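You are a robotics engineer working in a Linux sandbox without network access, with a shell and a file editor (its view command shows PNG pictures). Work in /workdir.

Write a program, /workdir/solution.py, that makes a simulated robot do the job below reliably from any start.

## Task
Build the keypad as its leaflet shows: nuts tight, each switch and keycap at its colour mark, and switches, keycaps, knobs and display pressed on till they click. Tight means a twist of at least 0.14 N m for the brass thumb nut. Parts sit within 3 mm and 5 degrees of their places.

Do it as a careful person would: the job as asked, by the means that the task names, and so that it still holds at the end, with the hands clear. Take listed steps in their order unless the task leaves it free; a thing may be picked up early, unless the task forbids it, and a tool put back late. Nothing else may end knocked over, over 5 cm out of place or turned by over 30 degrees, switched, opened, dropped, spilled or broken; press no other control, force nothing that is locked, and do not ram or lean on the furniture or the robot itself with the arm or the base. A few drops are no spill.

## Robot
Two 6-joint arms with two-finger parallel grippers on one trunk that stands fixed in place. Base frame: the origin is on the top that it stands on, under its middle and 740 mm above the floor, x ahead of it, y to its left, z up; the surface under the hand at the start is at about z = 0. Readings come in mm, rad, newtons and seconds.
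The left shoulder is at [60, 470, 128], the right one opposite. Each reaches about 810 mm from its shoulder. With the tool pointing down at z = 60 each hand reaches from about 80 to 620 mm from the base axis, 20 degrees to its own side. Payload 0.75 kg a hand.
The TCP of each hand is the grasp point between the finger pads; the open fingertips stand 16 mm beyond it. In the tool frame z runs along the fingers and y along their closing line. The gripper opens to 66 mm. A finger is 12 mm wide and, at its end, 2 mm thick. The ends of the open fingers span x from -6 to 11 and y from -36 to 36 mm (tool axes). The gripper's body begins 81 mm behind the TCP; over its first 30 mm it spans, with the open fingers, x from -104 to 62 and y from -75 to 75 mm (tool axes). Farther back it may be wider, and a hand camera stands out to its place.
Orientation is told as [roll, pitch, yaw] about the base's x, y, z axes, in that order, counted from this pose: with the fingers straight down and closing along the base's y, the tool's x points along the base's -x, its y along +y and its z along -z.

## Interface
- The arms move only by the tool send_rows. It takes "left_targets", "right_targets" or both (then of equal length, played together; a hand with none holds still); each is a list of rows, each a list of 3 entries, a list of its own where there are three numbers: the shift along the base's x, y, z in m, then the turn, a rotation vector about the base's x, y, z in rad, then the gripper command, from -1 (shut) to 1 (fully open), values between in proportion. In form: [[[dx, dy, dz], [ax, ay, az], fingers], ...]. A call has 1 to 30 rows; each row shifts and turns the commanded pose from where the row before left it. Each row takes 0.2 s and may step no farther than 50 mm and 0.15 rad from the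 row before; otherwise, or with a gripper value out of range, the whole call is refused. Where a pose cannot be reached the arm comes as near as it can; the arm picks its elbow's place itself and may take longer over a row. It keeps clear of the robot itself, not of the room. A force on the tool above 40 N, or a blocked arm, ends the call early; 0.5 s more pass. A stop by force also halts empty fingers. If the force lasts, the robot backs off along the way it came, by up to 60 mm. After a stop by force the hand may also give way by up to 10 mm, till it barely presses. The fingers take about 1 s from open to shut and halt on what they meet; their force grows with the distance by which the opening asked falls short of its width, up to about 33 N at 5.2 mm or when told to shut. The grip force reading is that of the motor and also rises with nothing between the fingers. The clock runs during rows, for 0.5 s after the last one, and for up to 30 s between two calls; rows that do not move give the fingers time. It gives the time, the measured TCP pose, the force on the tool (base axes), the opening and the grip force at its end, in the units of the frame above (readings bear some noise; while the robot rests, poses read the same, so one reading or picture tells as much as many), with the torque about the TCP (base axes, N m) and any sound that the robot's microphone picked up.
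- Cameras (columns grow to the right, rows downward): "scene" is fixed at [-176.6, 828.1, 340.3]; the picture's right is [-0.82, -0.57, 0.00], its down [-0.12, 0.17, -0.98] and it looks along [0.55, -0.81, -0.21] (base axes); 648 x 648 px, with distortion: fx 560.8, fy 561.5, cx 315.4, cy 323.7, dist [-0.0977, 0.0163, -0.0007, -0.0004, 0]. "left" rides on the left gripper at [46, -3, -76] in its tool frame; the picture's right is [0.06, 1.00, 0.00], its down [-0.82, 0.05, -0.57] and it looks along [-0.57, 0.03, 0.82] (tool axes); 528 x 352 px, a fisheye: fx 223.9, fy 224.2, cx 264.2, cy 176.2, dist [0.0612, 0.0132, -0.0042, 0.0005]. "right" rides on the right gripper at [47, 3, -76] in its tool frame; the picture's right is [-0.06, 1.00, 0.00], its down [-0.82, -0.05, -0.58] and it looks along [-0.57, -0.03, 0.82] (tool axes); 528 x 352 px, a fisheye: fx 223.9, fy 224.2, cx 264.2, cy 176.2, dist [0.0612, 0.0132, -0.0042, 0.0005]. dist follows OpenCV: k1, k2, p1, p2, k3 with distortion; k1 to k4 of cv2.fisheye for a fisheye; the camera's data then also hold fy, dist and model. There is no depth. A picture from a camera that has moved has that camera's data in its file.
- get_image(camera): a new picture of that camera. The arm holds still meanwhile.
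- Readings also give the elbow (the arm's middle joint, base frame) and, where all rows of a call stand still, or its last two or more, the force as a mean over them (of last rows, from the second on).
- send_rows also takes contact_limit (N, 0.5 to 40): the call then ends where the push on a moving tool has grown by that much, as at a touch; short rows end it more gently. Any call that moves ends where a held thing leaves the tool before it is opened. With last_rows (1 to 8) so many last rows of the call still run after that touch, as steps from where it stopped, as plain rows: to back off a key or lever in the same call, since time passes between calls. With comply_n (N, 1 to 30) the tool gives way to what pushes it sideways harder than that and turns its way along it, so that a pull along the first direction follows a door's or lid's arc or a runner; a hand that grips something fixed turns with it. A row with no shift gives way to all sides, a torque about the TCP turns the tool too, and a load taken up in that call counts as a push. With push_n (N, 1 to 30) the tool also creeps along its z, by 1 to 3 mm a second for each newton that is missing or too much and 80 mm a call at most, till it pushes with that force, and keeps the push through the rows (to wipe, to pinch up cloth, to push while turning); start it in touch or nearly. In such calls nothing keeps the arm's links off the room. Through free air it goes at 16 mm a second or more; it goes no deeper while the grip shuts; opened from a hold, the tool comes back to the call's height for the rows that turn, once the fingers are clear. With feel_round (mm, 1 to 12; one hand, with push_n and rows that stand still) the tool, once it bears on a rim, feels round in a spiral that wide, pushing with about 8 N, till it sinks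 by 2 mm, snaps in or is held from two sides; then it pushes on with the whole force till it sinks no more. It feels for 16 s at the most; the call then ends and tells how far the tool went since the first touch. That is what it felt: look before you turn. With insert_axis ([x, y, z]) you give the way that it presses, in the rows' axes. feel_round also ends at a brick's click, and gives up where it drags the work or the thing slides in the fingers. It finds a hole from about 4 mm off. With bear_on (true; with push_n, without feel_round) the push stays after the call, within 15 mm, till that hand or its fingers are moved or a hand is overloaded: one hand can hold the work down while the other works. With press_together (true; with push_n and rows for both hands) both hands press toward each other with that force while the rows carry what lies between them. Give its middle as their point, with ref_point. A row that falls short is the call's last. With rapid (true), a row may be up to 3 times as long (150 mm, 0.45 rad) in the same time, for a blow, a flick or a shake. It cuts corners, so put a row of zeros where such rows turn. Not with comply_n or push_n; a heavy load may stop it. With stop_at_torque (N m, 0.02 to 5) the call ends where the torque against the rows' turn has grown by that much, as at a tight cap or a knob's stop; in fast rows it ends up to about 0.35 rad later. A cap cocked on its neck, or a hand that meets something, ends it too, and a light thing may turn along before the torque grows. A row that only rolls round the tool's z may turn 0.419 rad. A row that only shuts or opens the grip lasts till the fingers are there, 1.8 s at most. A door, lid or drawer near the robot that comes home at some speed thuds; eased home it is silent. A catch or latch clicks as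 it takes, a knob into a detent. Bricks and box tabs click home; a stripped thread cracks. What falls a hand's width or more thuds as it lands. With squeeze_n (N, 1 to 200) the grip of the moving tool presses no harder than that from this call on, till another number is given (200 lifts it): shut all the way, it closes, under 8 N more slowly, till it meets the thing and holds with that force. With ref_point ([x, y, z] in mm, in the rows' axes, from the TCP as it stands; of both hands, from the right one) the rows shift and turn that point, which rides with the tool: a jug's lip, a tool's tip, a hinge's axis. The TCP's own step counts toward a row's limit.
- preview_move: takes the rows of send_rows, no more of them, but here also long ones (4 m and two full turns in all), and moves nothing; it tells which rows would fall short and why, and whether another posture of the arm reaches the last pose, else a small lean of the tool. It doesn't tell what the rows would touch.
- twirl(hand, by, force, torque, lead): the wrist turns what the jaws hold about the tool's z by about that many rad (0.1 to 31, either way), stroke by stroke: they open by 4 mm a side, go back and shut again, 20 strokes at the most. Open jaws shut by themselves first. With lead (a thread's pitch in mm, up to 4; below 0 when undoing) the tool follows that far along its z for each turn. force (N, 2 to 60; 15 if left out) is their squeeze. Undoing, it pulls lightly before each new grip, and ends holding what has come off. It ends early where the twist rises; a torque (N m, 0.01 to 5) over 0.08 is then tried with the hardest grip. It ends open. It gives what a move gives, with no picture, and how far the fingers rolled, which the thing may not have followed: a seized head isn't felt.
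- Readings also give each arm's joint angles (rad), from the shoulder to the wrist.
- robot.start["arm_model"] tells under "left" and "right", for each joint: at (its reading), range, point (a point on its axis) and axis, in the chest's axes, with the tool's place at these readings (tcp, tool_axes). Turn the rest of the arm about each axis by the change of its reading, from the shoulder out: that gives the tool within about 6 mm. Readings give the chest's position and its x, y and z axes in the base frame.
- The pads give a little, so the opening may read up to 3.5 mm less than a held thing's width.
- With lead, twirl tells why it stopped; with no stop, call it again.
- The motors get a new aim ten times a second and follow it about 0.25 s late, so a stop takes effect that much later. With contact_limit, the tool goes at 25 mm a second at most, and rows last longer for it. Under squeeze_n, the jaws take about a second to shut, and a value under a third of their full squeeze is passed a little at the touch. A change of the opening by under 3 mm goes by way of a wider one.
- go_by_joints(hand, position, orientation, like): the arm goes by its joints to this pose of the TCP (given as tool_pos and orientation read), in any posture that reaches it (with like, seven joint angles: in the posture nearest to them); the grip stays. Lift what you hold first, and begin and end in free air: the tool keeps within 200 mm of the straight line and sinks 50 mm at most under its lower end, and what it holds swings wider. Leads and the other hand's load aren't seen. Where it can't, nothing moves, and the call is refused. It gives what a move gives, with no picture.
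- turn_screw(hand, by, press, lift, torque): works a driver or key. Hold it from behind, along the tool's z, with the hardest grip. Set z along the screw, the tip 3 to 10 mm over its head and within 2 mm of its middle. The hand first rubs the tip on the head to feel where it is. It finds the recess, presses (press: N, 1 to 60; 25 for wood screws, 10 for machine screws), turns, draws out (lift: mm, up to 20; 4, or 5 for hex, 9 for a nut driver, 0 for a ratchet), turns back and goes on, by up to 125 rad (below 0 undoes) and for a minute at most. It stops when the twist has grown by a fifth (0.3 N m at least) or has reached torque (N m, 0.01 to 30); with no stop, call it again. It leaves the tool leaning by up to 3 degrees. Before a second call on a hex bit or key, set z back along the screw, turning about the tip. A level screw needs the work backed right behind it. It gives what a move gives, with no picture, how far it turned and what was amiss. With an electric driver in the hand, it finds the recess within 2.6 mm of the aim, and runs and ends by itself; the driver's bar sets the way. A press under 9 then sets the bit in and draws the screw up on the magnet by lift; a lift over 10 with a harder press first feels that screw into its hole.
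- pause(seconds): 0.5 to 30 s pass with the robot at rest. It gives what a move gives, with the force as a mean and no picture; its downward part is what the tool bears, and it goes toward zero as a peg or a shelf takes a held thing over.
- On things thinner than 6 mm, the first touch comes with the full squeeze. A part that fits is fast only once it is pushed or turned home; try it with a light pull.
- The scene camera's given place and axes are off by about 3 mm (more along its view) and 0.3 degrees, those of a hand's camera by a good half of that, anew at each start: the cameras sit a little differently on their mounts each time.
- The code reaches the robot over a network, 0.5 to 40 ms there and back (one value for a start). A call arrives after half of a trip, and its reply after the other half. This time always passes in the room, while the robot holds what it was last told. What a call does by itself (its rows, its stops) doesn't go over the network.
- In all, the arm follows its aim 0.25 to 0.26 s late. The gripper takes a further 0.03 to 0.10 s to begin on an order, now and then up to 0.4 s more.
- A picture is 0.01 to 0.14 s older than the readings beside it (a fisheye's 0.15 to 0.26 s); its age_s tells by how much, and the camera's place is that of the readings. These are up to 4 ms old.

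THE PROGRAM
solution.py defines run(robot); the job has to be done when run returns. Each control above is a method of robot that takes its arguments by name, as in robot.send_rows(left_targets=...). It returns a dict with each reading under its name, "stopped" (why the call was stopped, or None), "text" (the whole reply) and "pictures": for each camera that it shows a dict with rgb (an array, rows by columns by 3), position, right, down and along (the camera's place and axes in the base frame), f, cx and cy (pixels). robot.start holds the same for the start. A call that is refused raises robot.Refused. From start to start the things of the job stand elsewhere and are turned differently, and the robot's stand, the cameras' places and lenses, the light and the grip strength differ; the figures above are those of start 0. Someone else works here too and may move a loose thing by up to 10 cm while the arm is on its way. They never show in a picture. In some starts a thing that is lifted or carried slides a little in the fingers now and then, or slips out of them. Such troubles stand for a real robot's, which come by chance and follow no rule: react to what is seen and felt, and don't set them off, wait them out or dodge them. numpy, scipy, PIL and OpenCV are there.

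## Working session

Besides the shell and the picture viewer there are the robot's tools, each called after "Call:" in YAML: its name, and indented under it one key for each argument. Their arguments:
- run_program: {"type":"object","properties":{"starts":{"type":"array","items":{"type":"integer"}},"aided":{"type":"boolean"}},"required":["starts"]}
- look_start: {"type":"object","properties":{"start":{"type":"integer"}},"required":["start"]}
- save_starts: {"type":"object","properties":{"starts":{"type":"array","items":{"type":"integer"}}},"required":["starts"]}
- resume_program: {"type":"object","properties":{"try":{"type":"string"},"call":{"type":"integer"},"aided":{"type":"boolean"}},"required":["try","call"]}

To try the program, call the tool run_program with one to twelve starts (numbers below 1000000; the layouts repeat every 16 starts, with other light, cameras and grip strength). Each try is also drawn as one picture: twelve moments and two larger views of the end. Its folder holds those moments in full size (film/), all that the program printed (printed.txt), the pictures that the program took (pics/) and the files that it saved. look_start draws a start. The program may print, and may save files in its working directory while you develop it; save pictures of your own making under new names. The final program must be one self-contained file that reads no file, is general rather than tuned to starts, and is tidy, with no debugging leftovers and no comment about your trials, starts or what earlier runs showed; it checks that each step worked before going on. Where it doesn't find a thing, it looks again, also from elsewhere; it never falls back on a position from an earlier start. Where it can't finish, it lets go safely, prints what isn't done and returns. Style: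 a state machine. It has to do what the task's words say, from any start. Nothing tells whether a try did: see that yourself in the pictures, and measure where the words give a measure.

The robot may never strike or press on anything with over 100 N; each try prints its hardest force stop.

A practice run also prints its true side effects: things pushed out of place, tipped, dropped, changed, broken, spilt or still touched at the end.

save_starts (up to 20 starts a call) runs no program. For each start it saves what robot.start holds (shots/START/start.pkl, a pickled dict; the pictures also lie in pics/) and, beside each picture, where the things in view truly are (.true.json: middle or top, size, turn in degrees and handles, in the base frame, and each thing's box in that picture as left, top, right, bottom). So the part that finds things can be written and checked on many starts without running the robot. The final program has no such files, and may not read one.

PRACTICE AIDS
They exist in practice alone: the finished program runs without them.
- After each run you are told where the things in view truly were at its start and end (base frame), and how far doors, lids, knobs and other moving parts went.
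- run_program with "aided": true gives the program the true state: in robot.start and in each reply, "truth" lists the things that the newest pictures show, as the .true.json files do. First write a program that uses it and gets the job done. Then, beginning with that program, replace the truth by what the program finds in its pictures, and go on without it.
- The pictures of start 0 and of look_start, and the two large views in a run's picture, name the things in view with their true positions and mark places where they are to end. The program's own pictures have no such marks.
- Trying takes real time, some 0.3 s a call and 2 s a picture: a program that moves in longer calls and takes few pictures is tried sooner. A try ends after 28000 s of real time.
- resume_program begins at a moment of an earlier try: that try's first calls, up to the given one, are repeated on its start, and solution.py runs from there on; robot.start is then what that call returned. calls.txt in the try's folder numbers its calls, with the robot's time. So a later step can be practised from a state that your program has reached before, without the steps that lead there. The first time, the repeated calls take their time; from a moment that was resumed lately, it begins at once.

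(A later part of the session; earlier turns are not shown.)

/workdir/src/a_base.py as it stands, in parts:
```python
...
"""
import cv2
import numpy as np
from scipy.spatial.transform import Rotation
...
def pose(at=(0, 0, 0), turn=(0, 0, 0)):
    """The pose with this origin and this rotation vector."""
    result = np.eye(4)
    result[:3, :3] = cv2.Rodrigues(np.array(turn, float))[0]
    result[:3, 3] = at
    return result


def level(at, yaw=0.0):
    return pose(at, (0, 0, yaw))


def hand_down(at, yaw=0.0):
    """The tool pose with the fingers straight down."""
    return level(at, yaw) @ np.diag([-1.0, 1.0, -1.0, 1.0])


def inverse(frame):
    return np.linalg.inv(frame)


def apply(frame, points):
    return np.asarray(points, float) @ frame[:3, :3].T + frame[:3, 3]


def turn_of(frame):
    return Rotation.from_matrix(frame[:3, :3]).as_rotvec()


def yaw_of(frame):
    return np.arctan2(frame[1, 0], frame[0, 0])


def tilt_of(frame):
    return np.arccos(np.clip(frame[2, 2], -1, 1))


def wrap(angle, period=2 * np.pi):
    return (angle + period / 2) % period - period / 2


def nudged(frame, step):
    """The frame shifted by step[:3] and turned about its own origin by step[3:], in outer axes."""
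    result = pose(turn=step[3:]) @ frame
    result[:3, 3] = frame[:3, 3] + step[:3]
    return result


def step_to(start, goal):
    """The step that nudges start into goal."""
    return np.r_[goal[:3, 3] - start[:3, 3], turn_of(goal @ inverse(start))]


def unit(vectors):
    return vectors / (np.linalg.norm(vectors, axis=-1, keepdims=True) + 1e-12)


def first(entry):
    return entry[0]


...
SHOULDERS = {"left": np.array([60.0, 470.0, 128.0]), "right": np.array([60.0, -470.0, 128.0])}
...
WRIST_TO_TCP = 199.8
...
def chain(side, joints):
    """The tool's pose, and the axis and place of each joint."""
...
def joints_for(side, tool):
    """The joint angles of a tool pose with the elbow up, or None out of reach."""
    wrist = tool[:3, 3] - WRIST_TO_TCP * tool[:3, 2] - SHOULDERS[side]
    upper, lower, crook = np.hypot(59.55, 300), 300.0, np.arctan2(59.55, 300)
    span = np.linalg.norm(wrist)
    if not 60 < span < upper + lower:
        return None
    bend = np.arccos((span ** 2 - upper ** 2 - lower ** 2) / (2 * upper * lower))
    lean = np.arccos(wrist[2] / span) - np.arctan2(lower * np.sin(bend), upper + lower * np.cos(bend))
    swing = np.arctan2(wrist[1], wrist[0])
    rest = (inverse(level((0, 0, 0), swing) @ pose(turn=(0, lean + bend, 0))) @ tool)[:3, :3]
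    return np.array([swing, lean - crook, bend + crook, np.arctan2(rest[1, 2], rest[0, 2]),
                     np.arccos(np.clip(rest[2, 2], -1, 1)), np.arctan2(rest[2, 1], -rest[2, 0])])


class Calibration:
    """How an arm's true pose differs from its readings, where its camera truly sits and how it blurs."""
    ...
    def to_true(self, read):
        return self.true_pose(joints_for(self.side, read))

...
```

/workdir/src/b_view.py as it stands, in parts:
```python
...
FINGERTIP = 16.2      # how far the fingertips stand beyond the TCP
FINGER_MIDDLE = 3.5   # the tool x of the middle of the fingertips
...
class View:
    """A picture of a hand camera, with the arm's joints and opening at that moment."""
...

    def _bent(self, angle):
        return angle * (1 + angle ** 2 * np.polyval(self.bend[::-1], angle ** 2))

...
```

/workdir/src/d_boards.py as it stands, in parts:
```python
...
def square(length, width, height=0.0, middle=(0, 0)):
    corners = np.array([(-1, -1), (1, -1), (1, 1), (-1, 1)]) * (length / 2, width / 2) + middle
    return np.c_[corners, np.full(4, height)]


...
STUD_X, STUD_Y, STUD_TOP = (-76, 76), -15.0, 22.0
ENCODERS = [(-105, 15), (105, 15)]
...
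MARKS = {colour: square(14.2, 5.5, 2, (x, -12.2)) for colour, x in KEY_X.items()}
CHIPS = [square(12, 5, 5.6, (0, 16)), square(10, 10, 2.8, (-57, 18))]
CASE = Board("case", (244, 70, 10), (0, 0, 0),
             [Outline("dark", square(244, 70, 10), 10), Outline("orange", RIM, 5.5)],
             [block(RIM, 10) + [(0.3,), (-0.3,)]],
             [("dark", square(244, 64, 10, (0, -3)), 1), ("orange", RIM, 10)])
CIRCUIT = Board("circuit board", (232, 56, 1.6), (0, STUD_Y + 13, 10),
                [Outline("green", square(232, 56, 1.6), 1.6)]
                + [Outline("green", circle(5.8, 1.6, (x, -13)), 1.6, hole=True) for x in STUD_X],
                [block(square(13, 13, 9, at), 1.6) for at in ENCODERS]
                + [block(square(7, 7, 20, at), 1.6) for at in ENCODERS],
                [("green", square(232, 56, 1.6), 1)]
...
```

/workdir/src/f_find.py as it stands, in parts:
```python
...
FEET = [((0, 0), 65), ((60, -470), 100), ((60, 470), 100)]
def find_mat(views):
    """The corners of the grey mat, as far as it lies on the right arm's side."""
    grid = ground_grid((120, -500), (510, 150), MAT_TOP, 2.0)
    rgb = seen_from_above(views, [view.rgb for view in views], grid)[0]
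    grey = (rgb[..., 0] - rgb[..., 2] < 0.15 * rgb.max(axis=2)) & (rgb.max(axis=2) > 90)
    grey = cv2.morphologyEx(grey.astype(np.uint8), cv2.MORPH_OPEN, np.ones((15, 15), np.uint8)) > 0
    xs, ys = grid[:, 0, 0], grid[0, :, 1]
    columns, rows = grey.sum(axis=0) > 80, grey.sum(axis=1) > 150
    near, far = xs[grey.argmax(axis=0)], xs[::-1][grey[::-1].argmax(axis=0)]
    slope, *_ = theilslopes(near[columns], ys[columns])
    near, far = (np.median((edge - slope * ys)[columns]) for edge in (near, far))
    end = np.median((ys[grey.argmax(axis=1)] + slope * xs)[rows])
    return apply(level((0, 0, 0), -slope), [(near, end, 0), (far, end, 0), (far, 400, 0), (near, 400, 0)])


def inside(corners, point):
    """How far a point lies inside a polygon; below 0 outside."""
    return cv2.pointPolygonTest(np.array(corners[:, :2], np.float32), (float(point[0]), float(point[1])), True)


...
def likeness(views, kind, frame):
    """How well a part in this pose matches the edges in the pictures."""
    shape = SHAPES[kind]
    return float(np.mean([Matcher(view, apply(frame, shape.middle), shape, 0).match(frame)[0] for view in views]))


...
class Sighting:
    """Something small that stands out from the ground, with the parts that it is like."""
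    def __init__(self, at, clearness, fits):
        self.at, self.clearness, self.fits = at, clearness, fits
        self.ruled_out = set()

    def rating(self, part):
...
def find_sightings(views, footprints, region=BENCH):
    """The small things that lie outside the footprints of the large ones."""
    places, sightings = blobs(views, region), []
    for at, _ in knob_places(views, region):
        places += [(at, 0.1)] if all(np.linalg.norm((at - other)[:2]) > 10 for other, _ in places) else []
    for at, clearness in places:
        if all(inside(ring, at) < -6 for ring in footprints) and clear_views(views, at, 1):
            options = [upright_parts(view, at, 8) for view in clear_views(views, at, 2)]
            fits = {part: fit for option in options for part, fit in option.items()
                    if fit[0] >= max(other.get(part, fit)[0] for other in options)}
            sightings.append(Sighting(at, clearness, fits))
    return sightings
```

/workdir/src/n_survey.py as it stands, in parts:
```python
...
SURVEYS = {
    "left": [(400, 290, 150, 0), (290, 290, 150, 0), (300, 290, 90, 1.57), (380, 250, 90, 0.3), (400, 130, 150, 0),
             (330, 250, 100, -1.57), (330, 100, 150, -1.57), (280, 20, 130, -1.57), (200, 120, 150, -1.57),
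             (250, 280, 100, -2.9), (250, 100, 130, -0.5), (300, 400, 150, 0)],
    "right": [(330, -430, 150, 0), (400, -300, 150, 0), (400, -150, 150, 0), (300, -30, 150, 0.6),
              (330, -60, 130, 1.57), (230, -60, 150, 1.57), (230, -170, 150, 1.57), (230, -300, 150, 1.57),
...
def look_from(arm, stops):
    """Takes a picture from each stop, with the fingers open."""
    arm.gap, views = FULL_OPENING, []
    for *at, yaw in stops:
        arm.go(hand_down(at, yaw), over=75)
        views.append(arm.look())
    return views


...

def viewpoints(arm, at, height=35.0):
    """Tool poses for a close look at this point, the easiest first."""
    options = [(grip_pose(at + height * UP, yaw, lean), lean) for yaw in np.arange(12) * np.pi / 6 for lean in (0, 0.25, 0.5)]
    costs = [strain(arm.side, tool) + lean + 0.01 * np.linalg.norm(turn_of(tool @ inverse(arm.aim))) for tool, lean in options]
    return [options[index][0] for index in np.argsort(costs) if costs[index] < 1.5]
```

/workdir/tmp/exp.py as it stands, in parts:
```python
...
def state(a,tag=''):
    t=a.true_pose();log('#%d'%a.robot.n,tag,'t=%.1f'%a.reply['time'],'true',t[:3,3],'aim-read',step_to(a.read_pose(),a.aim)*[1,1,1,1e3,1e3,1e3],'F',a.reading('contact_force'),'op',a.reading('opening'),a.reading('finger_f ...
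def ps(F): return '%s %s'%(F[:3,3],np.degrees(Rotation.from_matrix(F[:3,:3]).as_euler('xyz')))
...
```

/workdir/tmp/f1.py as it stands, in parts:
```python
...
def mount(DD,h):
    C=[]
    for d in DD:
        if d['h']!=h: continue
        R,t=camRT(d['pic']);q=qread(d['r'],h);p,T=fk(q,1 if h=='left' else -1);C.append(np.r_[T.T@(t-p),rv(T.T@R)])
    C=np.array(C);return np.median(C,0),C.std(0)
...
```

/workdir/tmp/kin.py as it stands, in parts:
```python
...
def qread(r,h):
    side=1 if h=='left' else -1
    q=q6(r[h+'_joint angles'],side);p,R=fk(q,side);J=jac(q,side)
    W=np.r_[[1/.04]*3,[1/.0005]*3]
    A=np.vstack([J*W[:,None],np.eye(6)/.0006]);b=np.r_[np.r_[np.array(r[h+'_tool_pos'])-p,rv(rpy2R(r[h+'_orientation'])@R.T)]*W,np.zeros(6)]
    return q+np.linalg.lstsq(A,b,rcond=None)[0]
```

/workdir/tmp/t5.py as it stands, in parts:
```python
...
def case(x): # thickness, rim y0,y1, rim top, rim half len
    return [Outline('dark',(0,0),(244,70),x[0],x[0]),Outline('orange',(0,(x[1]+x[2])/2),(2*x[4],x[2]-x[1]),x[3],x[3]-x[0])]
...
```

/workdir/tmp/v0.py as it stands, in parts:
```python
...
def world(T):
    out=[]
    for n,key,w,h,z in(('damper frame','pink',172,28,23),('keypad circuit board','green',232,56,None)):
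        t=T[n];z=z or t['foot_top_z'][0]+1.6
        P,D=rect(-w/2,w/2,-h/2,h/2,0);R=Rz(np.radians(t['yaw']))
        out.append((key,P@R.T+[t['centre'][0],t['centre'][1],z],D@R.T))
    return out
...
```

```bash
cd /workdir; cat > src/m_arm.py <<'E'


# ---------------------------------------------------------------- moving an arm

FULL_OPENING = 66.0
TRAVEL_HEIGHT = 90.0
LONGEST_SPAN = 598.0        # from shoulder to wrist
STIFFNESS = np.array([400.0, 400.0, 180.0, 60.0, 60.0, 10.0])     # of the joints, in N m for each rad
UP = np.array([0, 0, 1.0])
GRIPPER_BODY = np.array([(x, sign * y, -81) for x, y in ((-104, 25), (-25, 75), (25, 75), (62, 25)) for sign in (1, -1)])
SIDE_WALL, LEAFLETS = 615.0, 575.0      # the y and the x that the hand's body has to stay within


class Trouble(Exception):
    """A step did not work out."""


def raised(frame, by):
    return pose(by * UP) @ frame


def reach_of(side, points):
    """How far points lie from a shoulder, seen from above."""
    return np.linalg.norm(np.asarray(points)[..., :2] - SHOULDERS[side][:2], axis=-1)


def outward_at(side, frame):
    return unit(np.r_[frame[:2, 3] - SHOULDERS[side][:2], 0])


def span_of(side, tool):
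    return np.linalg.norm(apply(tool, (0, 0, -WRIST_TO_TCP)) - SHOULDERS[side])


def eased(side, tool, longest=LONGEST_SPAN):
    """The pose, leant outward about the TCP as far as it takes to come within the arm's reach."""
    for _ in range(160):
        if span_of(side, tool) > longest:
            tool = nudged(tool, np.r_[0, 0, 0, 0.005 * np.cross(outward_at(side, tool), UP)])
    return tool


def line(start, goal, pace):
    """Poses along the straight way from start to goal, pace mm apart at most."""
    step = step_to(start, goal)
    count = int(np.ceil(max(np.linalg.norm(step[:3]) / pace, np.linalg.norm(step[3:]) / 0.1, 1)))
    return [nudged(start, step * k / count) for k in range(1, count + 1)]


def grip_pose(at, yaw=0.0, lean=0.0):
    """The tool pose that has the middle of the fingertips at this point, leaning about their closing line."""
    return hand_down(at, yaw) @ pose(turn=(0, lean, 0)) @ pose((-FINGER_MIDDLE, 0, -FINGERTIP))


def shortfall(room):
    """The cost of too little room: 0 from a room of 1 up, 1 where there is none."""
    return float(np.sum(np.maximum(1 - np.asarray(room), 0) ** 2))


def strain(side, tool):
    """How near a tool pose comes to the arm's limits and to the room: 0 when easy, above 1 when not to be used."""
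    joints = joints_for(side, tool)
    if joints is None:
        return 100.0
    body = apply(tool, GRIPPER_BODY)
    elbow = abs(SHOULDERS[side][1] + 300 * np.sin(joints[1]) * np.sin(joints[0]))
    to_feet = min(np.linalg.norm(body[:, :2] - middle, axis=1).min() - radius for middle, radius in FEET)
    return shortfall([(LONGEST_SPAN - span_of(side, tool)) / 45, (3.0 - joints[2]) / 0.3, (1.7 - abs(joints[3])) / 0.5,
                      (2.15 - joints[4]) / 0.2, (joints[4] - 0.15) / 0.2, (2.9 - abs(joints[5])) / 0.5,
                      (SIDE_WALL - 15 - elbow) / 40, (SIDE_WALL - np.abs(body[:, 1]).max()) / 30,
                      (body[:, 2].min() - 28) / 15, to_feet / 25, (LEAFLETS - body[:, 0].max()) / 50])


def sweep(side, start, goal, pace):
    """Poses between two poses, along which all joints turn evenly."""
    ends = [joints_for(side, eased(side, frame)) for frame in (start, goal)]
    if any(joints is None for joints in ends):
        raise Trouble(f"the {side} arm does not reach there")

    def poses(count):
        return [chain(side, joints)[0] for joints in np.linspace(*ends, count + 1)]

    coarse = poses(8)
    steps = np.linalg.norm(np.reshape([step_to(a, b) for a, b in zip(coarse, coarse[1:])], (8, 2, 3)), axis=2)
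    return poses(int(np.ceil(8 * np.max(steps / (pace, 0.135)) + 1e-6)))[1:]


def way_out(side, frame):
    """Two poses that lead from near the robot's feet to where the hand can turn freely."""
    drawn_out = pose(outward_at(side, frame) * max(260 - reach_of(side, frame[:3, 3]), 0)) @ frame
    swing = pose(SHOULDERS[side], (0, 0, 0.05 * np.sign(SHOULDERS[side][1]))) @ pose(-SHOULDERS[side])
    swung = drawn_out
    while np.linalg.norm(swung[:2, 3]) < 200:
        swung = swing @ swung
    return [drawn_out, swung]


class Arm:
    """One arm with its camera. Goals are true poses; the calibration turns them into commands."""

    def __init__(self, robot, side):
        self.robot, self.side = robot, side
        self.calibration = Calibration(side)
        self.gains = (1, 1, 1)
        self.reply = robot.start
        self.aim = self.read_pose()     # the commanded pose
        self.sure_of_aim = False
        self.lag = np.zeros(6)          # how far the joints stay behind their aim at the end of a descent
        self.gap = FULL_OPENING
        self.sounds = ""

    def reading(self, name):
        return np.array(self.reply[f"{self.side}_{name}"])

    def read_pose(self):
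        frame = hand_down(self.reading("tool_pos"))
        frame[:3, :3] = Rotation.from_euler("xyz", self.reading("orientation")).as_matrix() @ frame[:3, :3]
        return frame

    def true_pose(self):
        return self.calibration.to_true(self.read_pose())

    def to_read(self, goal):
        for longest in (604, 598, 590, 580):
            read = self.calibration.to_read(eased(self.side, goal, longest))
            if read is not None:
                return eased(self.side, read)
        raise Trouble(f"the {self.side} arm does not reach there")

    def look(self):
        picture = self.robot.get_image(camera=self.side)["pictures"][self.side]
        return View(picture, self.calibration, float(self.reading("opening")), self.gains)

    def rows(self, aims):
        fingers = float(np.clip(2 * self.gap / FULL_OPENING - 1, -1, 1))
        steps = [step_to(a, b) for a, b in zip([self.aim] + aims, aims)]
        return {f"{self.side}_targets": [[(step[:3] / 1000).tolist(), step[3:].tolist(), fingers] for step in steps]}

    def follow(self, aims, **options):
        """Sends one row for each commanded pose. Returns why the arm stopped early, if it did."""
        for begin in range(0, len(aims), 30):
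            batch = [eased(self.side, aim) for aim in aims[begin:begin + 30]]
            self.reply = self.robot.send_rows(**self.rows(batch), **options)
            self.sounds += "".join(row for row in self.reply["text"].splitlines() if row.startswith("heard"))
            stopped = self.reply["stopped"] or ("out of reach" if "out of reach" in self.reply["text"] else None)
            if stopped:
                self.aim, self.sure_of_aim = self.read_pose(), False
                return stopped
            self.aim = batch[-1]
        return None

    def take_command(self):
        """Makes the commanded pose a known one again; the hand has to be in free air."""
        aim = eased(self.side, raised(self.read_pose(), 10))
        orientation = Rotation.from_matrix((aim @ hand_down((0, 0, 0)))[:3, :3]).as_euler("xyz")
        self.reply = self.robot.go_by_joints(hand=self.side, position=aim[:3, 3].tolist(),
                                             orientation=orientation.tolist(),
                                             like=self.reading("joint angles").tolist())
        self.aim, self.sure_of_aim = aim, True

    def move(self, aims):
        stopped = self.follow(aims)
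        if stopped:
            raise Trouble(f"the {self.side} arm was stopped on its way: {stopped}")

    def shift(self, step, pace=20.0, rest=0, **options):
        """Shifts (and turns) the commanded pose in a straight line."""
        aims = line(self.aim, nudged(self.aim, np.r_[step, np.zeros(6 - len(step))]), pace)
        return self.follow(aims + aims[-1:] * rest, **options)

    def rise(self, by, pace=15.0):
        """Lifts the hand into free air."""
        self.shift(by * UP, pace)
        if not self.sure_of_aim:
            self.take_command()

    def way_to(self, aim, over, pace):
        """Commanded poses that lead up to the height over, across, and down to the aim."""
        start, end = (eased(self.side, raised(frame, max(over - frame[2, 3], 0))) for frame in (self.aim, aim))
        stops = [start, end]
        if np.linalg.norm(step_to(start, end) / (90, 90, 500, 0.4, 0.4, 0.4)) > 1:
            stops[1:1] = way_out(self.side, start) + way_out(self.side, end)[::-1]
        aims = line(self.aim, start, 25) if start[2, 3] > self.aim[2, 3] + 1 else []
        for before, after in zip(stops, stops[1:]):
            aims += [] if np.allclose(before, after) else sweep(self.side, before, after, pace)
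        return aims + (line(end, aim, 25) if end[2, 3] > aim[2, 3] + 1 else [aim])

    def can_go(self, goal):
        """Whether the way to this pose keeps clear of the robot itself."""
        aims = self.way_to(self.to_read(goal), TRAVEL_HEIGHT, 40.0)
        if all(np.linalg.norm(aim[:2, 3] - middle) > radius + 150 for aim in aims for middle, radius in FEET):
            return True
        rows = self.rows(aims[::-(1 + len(aims) // 30)][::-1])
        return "every row is in reach" in self.robot.preview_move(**rows)["text"]

    def go(self, goal, over=TRAVEL_HEIGHT, pace=40.0):
        """Moves to about this pose, crossing at the height over or higher."""
        self.move(self.way_to(self.to_read(goal), over, pace))

    def land(self, goal, tolerance=0.5, over=0.0, pace=40.0, attempts=4):
        """Comes down onto this pose, and again until it is within tolerance. Returns the step that is left.

        Coming from a leaning, turned pose above, all joints take up their friction the same way each time."""
        read = self.to_read(goal)
        for attempt in range(attempts):
            aim = nudged(read, self.lag)
            above = nudged(aim, np.r_[32 * UP, 0.05 * outward_at(self.side, read) + 0.03 * UP])
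            way = self.way_to(above, over, pace) if over and not attempt else line(self.aim, above, 20)
            self.move(way + [above] * 2 + line(above, raised(aim, 11), 7) + line(raised(aim, 11), aim, 3) + [aim])
            miss = step_to(self.read_pose(), read)
            self.lag = self.lag + miss * (0.6 if attempt else 1)
            if np.linalg.norm(miss * (1, 1, 0.25, 30, 30, 60)) < tolerance * (1 + attempt / 4):
                break
        return miss

    def arrive(self, goal, over=TRAVEL_HEIGHT, pace=40.0):
        """Comes down onto a pose in free air at a new place, and learns the joints' lag there."""
        self.lag = np.zeros(6)
        self.land(goal, over=over, pace=pace, attempts=1)

    def sink_to(self, height, beyond=3.0):
        """Lowers the tool to this true height, aiming at most beyond mm deeper. Returns how far above it stays."""
        left = self.true_pose()[2, 3] - height
        room = left + beyond
        while left > 0.5 and room > 0.3:
            step = min(max(left - 0.7, 0.8), room)
            self.move(line(self.aim, raised(self.aim, -step), 3.0) + [raised(self.aim, -step)])
            room, left = room - step, self.true_pose()[2, 3] - height
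        return left

    def set_gap(self, gap, squeeze=200):
        self.gap = min(gap, FULL_OPENING)
        self.follow([self.aim] * 2, squeeze_n=squeeze)

    def holds(self, width):
        return self.gap == 0 and max(width - 4, 2) < self.reading("opening") < width + 2

    def roll(self, by, step=0.41, **options):
        """Turns the tool about its own axis. Returns why it stopped early, if it did."""
        count = int(np.ceil(abs(by) / step))
        aims = [self.aim @ level((0, 0, 0), by * k / count) for k in range(1, count + 1)]
        return self.follow(aims + aims[-1:], **options)

    def roll_to(self, angle, step=0.41, **options):
        return self.roll(angle - joints_for(self.side, self.aim)[5], step, **options)

    def push(self):
        return float(self.reading("contact_force")[2])

    def feel_down(self, depth, force=3.0):
        """Lowers the tool until it bears on something, by this depth at most. Returns whether it does."""
        free, top = self.push(), self.read_pose()[2, 3]
        clearance = self.aim[2, 3] - top
        while top - self.read_pose()[2, 3] < depth:
            self.move([raised(self.aim, -2.5)] * 3)
            lost = clearance - (self.aim[2, 3] - self.read_pose()[2, 3])
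            if self.push() - free > force and lost > 1 or lost > 8:
                return True
        return False

    def press(self, force, depth):
        """Bears straight down until something snaps, up to this force and depth, and eases off again.

        Returns whether it snapped."""
        start, free, top = self.aim, self.push(), self.read_pose()[2, 3]
        joints = joints_for(self.side, start)
        tool, axes, places = chain(self.side, joints)
        # Under a load the soft joints would also push sideways, unless the aim gives way with them.
        give = step_to(start, chain(self.side, joints - np.cross(axes, tool[:3, 3] - places)[:, 2] / 1000 / STIFFNESS)[0])
        self.sounds, load = "", 0.0
        for sunk in np.arange(2.5, depth + 1.5 * force, 2.5):
            self.move([nudged(raised(start, -sunk), 0.45 * max(load - 6, 0) * give * (1, 1, 0, 1, 1, 1))] * 3)
            load = self.push() - free
            log('    press %.1f down %.1f F %s'%(sunk,top-self.read_pose()[2,3],self.reading('contact_force')))  #dbg
            if "snap" in self.sounds or load > force or top - self.read_pose()[2, 3] > depth:
                break
        eased_off = raised(start, self.read_pose()[2, 3] - top)
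        self.move(line(self.aim, eased_off, 8.0))
        return "snap" in self.sounds and "pop" not in self.sounds
E
python3 - <<'E'
p='/workdir/src/n_survey.py';s=open(p).read()
i=s.index('def viewpoints')
s=s[:i]+'''def park(arm):
    *at, yaw = SURVEYS[arm.side][-1]
    arm.go(hand_down(at, yaw), over=110)


def look_at(arm, at, height, earlier=()):
    """Takes a picture of this point from the easiest pose whose camera is well away from those of earlier views."""
    options = []
    for yaw, lean, back in product(np.arange(12) * np.pi / 6, (0, 0.25, 0.5), (0, 35, 70)):
        tool = grip_pose(at + height * UP, yaw, lean) @ pose((back, 0, 0))
        camera = apply(tool, arm.calibration.mount[:3, 3])
        cost = strain(arm.side, tool) + lean + back / 60 + 0.02 * np.linalg.norm(turn_of(tool @ inverse(arm.aim)))
        options.append((cost + shortfall([np.linalg.norm(camera - view.camera[:3, 3]) / 80 for view in earlier]) * 3, tool))
    for cost, tool in sorted(options, key=first)[:12]:
        if cost < 3 and arm.can_go(tool):
            arm.go(tool)
            return arm.look()
    raise Trouble(f"the {arm.side} hand cannot look at {at.round()}")
'''
s=s.replace("arm.gap, views = FULL_OPENING, []","views = []").replace('"""Takes a picture from each stop, with the fingers open."""','"""Takes a picture from each stop."""')
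open(p,'w').write(s)
p='/workdir/src/a_base.py';s=open(p).read()
s=s.replace("import cv2\n","from collections import namedtuple\nfrom copy import copy\nfrom itertools import product\n\nimport cv2\n");open(p,'w').write(s)
p='/workdir/src/b_view.py';s=open(p).read()
s=s.replace('''    def _bent(self''','''    def in_tool(self):
        """The same picture with the tool's frame for its world."""
        view = copy(self)
        view.tool, view.camera = np.eye(4), self.calibration.mount
        return view

    def _bent(self''');open(p,'w').write(s)
p='/workdir/src/f_find.py';s=open(p).read()
s=s.replace('''    grey = cv2.morphologyEx(grey.astype(np.uint8), cv2.MORPH_OPEN, np.ones((15, 15), np.uint8)) > 0
''','''    grey = cv2.morphologyEx(grey.astype(np.uint8), cv2.MORPH_OPEN, np.ones((9, 9), np.uint8))
    _, labels, stats, _ = cv2.connectedComponentsWithStats(grey)
    grey = labels == 1 + np.argmax(stats[1:, cv2.CC_STAT_AREA])
''')
s=s.replace('''            sightings.append(Sighting(at, clearness, fits))
    return sightings''','''            sightings.append(Sighting(at, clearness, fits))
    kept = []
    for sighting in sorted(sightings, key=lambda entry: -entry.best()[0]):
        kept += [sighting] if all(np.linalg.norm((sighting.at - other.at)[:2]) > 14 for other in kept) else []
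    return kept''')
s=s.replace('''        self.at, self.clearness, self.fits = at, clearness, fits
        self.ruled_out = set()
''','''        self.at, self.clearness = at, clearness
        self.ruled_out = set()
        self.take(fits)

    def take(self, fits):
        """Takes over these fits, each a likeness and a pose by its part, and the place of a convincing one."""
        self.fits = fits
        score, part = self.best()
        if score > 0.75:
            self.at = apply(fits[part][1], SHAPES[part[0]].middle)

    def best(self):
        return max(((score, part) for part, (score, _) in self.fits.items()), default=(0, None))
''')
open(p,'w').write(s)
E
cat > src/o_plan.py <<'E'


# ---------------------------------------------------------------- choosing grips and places

# For each kind of part: how high above its underside the fingertips take it, the height of its underside in the
# case's frame where it first meets its seat and when it is home, and the hardest push to give it.
Fitting = namedtuple("Fitting", "tips entry home force")
FITTINGS = {"nut": Fitting(2.5, STUD_TOP, 16.6, 0), "switch": Fitting(6.5, 16.6, 11.6, 16),
            "cap": Fitting(3, 26.6, 22.6, 14), "display": Fitting(2, 15.6, 11.6, 18), "knob": Fitting(3, 30, 20, 18)}
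NUT_OFF_MIDDLE = 2.5    # a nut is held nearer to the tool's axis than the middle of the fingertips is
# part is the pose of the part, tool that of the tool in the part's frame; direct grips are fit for mounting it.
Grip = namedtuple("Grip", "cost part tool width gap direct")


def clearance(points, boxes):
    """How far the points stay from the table and from boxes, each a pose and two corners; below 0 inside."""
    least = points[:, 2].min()
    for frame, (low, high) in boxes:
        local = (points - frame[:3, 3]) @ frame[:3, :3]
        beyond = np.maximum(low - local, local - high)
        least = min(least, np.min(np.linalg.norm(np.maximum(beyond, 0), axis=1) + np.minimum(beyond.max(axis=1), 0)))
    return least


def finger_ends(gap):
    """Points on the outside of the fingers' ends, in the tool's frame."""
    rings = [(16.2, -1.4, 8.5, 2), (9, -4, 10, 5), (2, -6.5, 11.3, 8), (-10, -11, 13.7, 13.5)]
    return np.array([(x, sign * (gap / 2 + y), z) for z, back, front, thick in rings
                     for x in np.linspace(back, front, 3) for y in (0, thick) for sign in (1, -1)])


def crowding(tool, gap, boxes):
    """The cost of the fingers and the gripper's body coming near to other things."""
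    return shortfall([clearance(apply(tool, finger_ends(gap)), boxes) / 2.2, clearance(apply(tool, GRIPPER_BODY), boxes) / 12])


def grips(side, kind, frame, boxes):
    """The ways to take hold of a small part, the best first."""
    shape, options = SHAPES[kind], []
    if not shape.period and tilt_of(frame) > 0.1:
        frame = frame @ level((0, 0, 0), np.arctan2(-frame[2, 0], frame[2, 1]))
    for quarter in np.arange(0, 3.99, 1 if shape.period else 1 / 3):
        lengthwise = kind == "display" and quarter % 2 == 1
        part = frame @ level((0, 0, 0), (quarter - lengthwise) * np.pi / 2)
        width = shape.size[0 if lengthwise else 1]
        tools = [(grip_pose(shape.middle, lengthwise * np.pi / 2, lean) @ pose((0, 0, depth)), 1 + abs(lean) - depth / 8, False)
                 for lean in np.radians(range(-150, 151, 10)) for depth in (3, 1, -1)]
        if tilt_of(frame) < 0.12 and lengthwise == (kind == "display"):
            tool = grip_pose(FITTINGS[kind].tips * UP, lengthwise * np.pi / 2)
            tools.append((tool @ pose((NUT_OFF_MIDDLE * (kind == "nut"), 0, 0)), 0, True))
        for tool, cost, direct in tools:
            if (part @ tool)[2, 2] < -0.6:
                cost += 2 * strain(side, part @ tool) + 2 * abs((part @ tool)[2, 1])
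                options += [Grip(cost + crowding(part @ tool, width + room, boxes) + extra, part, tool, width, width + room, direct)
                            for room, extra in ((15, 0), (7, 0.4)) if cost < 6]
    return sorted(options, key=first)


def setting_down(side, kind, held, at, boxes):
    """The tool pose that sets a held part down on this point as nearly upright as the arm can."""
    options = []
    for yaw, lean in product(np.arange(12) * np.pi / 6, np.arange(-0.85, 0.66, 0.05)):
        tool = grip_pose(at, yaw, lean)
        lowest = min(SHAPES[kind].lowest(tool @ held), apply(tool, finger_ends(20))[:, 2].min())
        tool = raised(tool, at[2] - lowest)
        cost = 3 * tilt_of(tool @ held) + strain(side, tool) + strain(side, raised(tool, 60))
        options.append((cost + shortfall([clearance(apply(tool, GRIPPER_BODY), boxes) / 15]), tool))
    return min(options, key=first)[1]


def board_grips(board):
    """The tool poses in a board's frame that hold it, with the width between the fingers."""
    if board is CIRCUIT:
        return [(grip_pose(np.r_[HEADER.mean(axis=0)[:2], 0.8], yaw), 5.0) for yaw in (0, np.pi)]
    return [(grip_pose((-32 * np.cos(yaw), 0, -1.5), yaw), board.size[1]) for yaw in (0, np.pi)]


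def rim_grips():
    return [grip_pose((0, 32, 10.8), yaw) for yaw in (0, np.pi)]


def footprint(board, frame):
    return apply(frame, square(*board.size[:2]))


def awkwardness(case, boards_left, mat):
    """How badly the case lies for the arms that have to work on it."""
    ends = apply(case, [(x, y + CIRCUIT.seat[1], 0) for x, y in ENCODERS])
    room = [(575 - reach_of("right", ends).max()) / 35, (ends[:, 0].min() - 150) / 40, (440 - ends[:, 0].max()) / 30,
            (min(inside(mat, corner) for corner in footprint(CASE, case)) + 15) / 20]
    if boards_left:
        room.append((575 - reach_of("left", apply(case, [(0, 14, 0), (0, STUD_Y, 0)])).max()) / 30)
    return shortfall(room)


def place_for_case(case, boards_left, mat, things):
    """A pose for the case that both arms reach and that keeps clear of the things, given as points."""
    options = []
    for x, y, yaw in product(range(250, 371, 10), range(-110, 41, 10), np.radians(range(-60, 61, 10))):
        goal = level((x, y, case[2, 3]), yaw_of(case) + wrap(yaw - yaw_of(case), np.pi))
        options.append((awkwardness(goal, boards_left, mat) + np.linalg.norm(step_to(case, goal) * (1, 1, 0, 0, 0, 100)) / 3000, goal))
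    outline = np.array([(-122, -35, -50), (122, 35, 50)])
    options = [(cost + 2 * shortfall([clearance(things, [(goal, outline)]) / 35 - 0.3]), goal)
               for cost, goal in sorted(options, key=first)[:600]]
    return min(options, key=first)[1]
E
sed -i 's/^CHIPS = \[square(12, 5, 5.6, (0, 16)), /HEADER = square(12, 5, 5.6, (0, 16))\nCHIPS = [HEADER, /' src/d_boards.py
(python3 tmp/u2.py 0 1 2 3 4 5 6 7  > tmp/o1.txt 2>&1 &  python3 tmp/u2.py 8 9 10 11 12 13 14 15  > tmp/o2.txt 2>&1; wait); cat tmp/o1.txt tmp/o2.txt | cut -c1-230
```

```text
0 [ 182. -418.  480. -418.] n 27 16s switch brown rank[0] 0.58@164,-149 0.28@469,-415 tilt144
1 [ 196. -430.  495. -424.] n 27 15s 
2 [ 215. -431.  513. -421.] n 24 16s 
3 [ 184. -416.  483. -414.] n 28 13s 
4 [ 190. -424.  488. -438.] n 24 13s switch green rank[0] 0.56@182,-352 0.28@475,-431 tilt96
5 [ 135. -416.  432. -411.] n 30 14s 
6 [ 190. -422.  490. -423.] n 25 14s 
7 [ 196. -422.  494. -422.] n 29 16s 
8 [ 180. -418.  476. -418.] n 23 15s 
9 [ 203. -430.  502. -434.] n 27 17s 
10 [ 174. -417.  473. -415.] n 26 17s 
11 [ 206. -420.  502. -418.] n 25 15s 
12 [ 184. -422.  484. -424.] n 25 14s switch yellow rank[0] 0.58@173,-178 0.44@394,-151 tilt75
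13 [ 194. -420.  492. -420.] n 23 14s switch red rank[0] 0.38@179,-302 0.28@481,-416 tilt96
14 [ 182. -418.  478. -418.] n 23 15s switch brown rank[0] 0.51@169,-158 0.37@172,-215 tilt96 | switch yellow rank[0] 0.70@172,-215 0.32@395,-173 tilt132
15 [ 186. -423.  486. -427.] n 29 14s 
```

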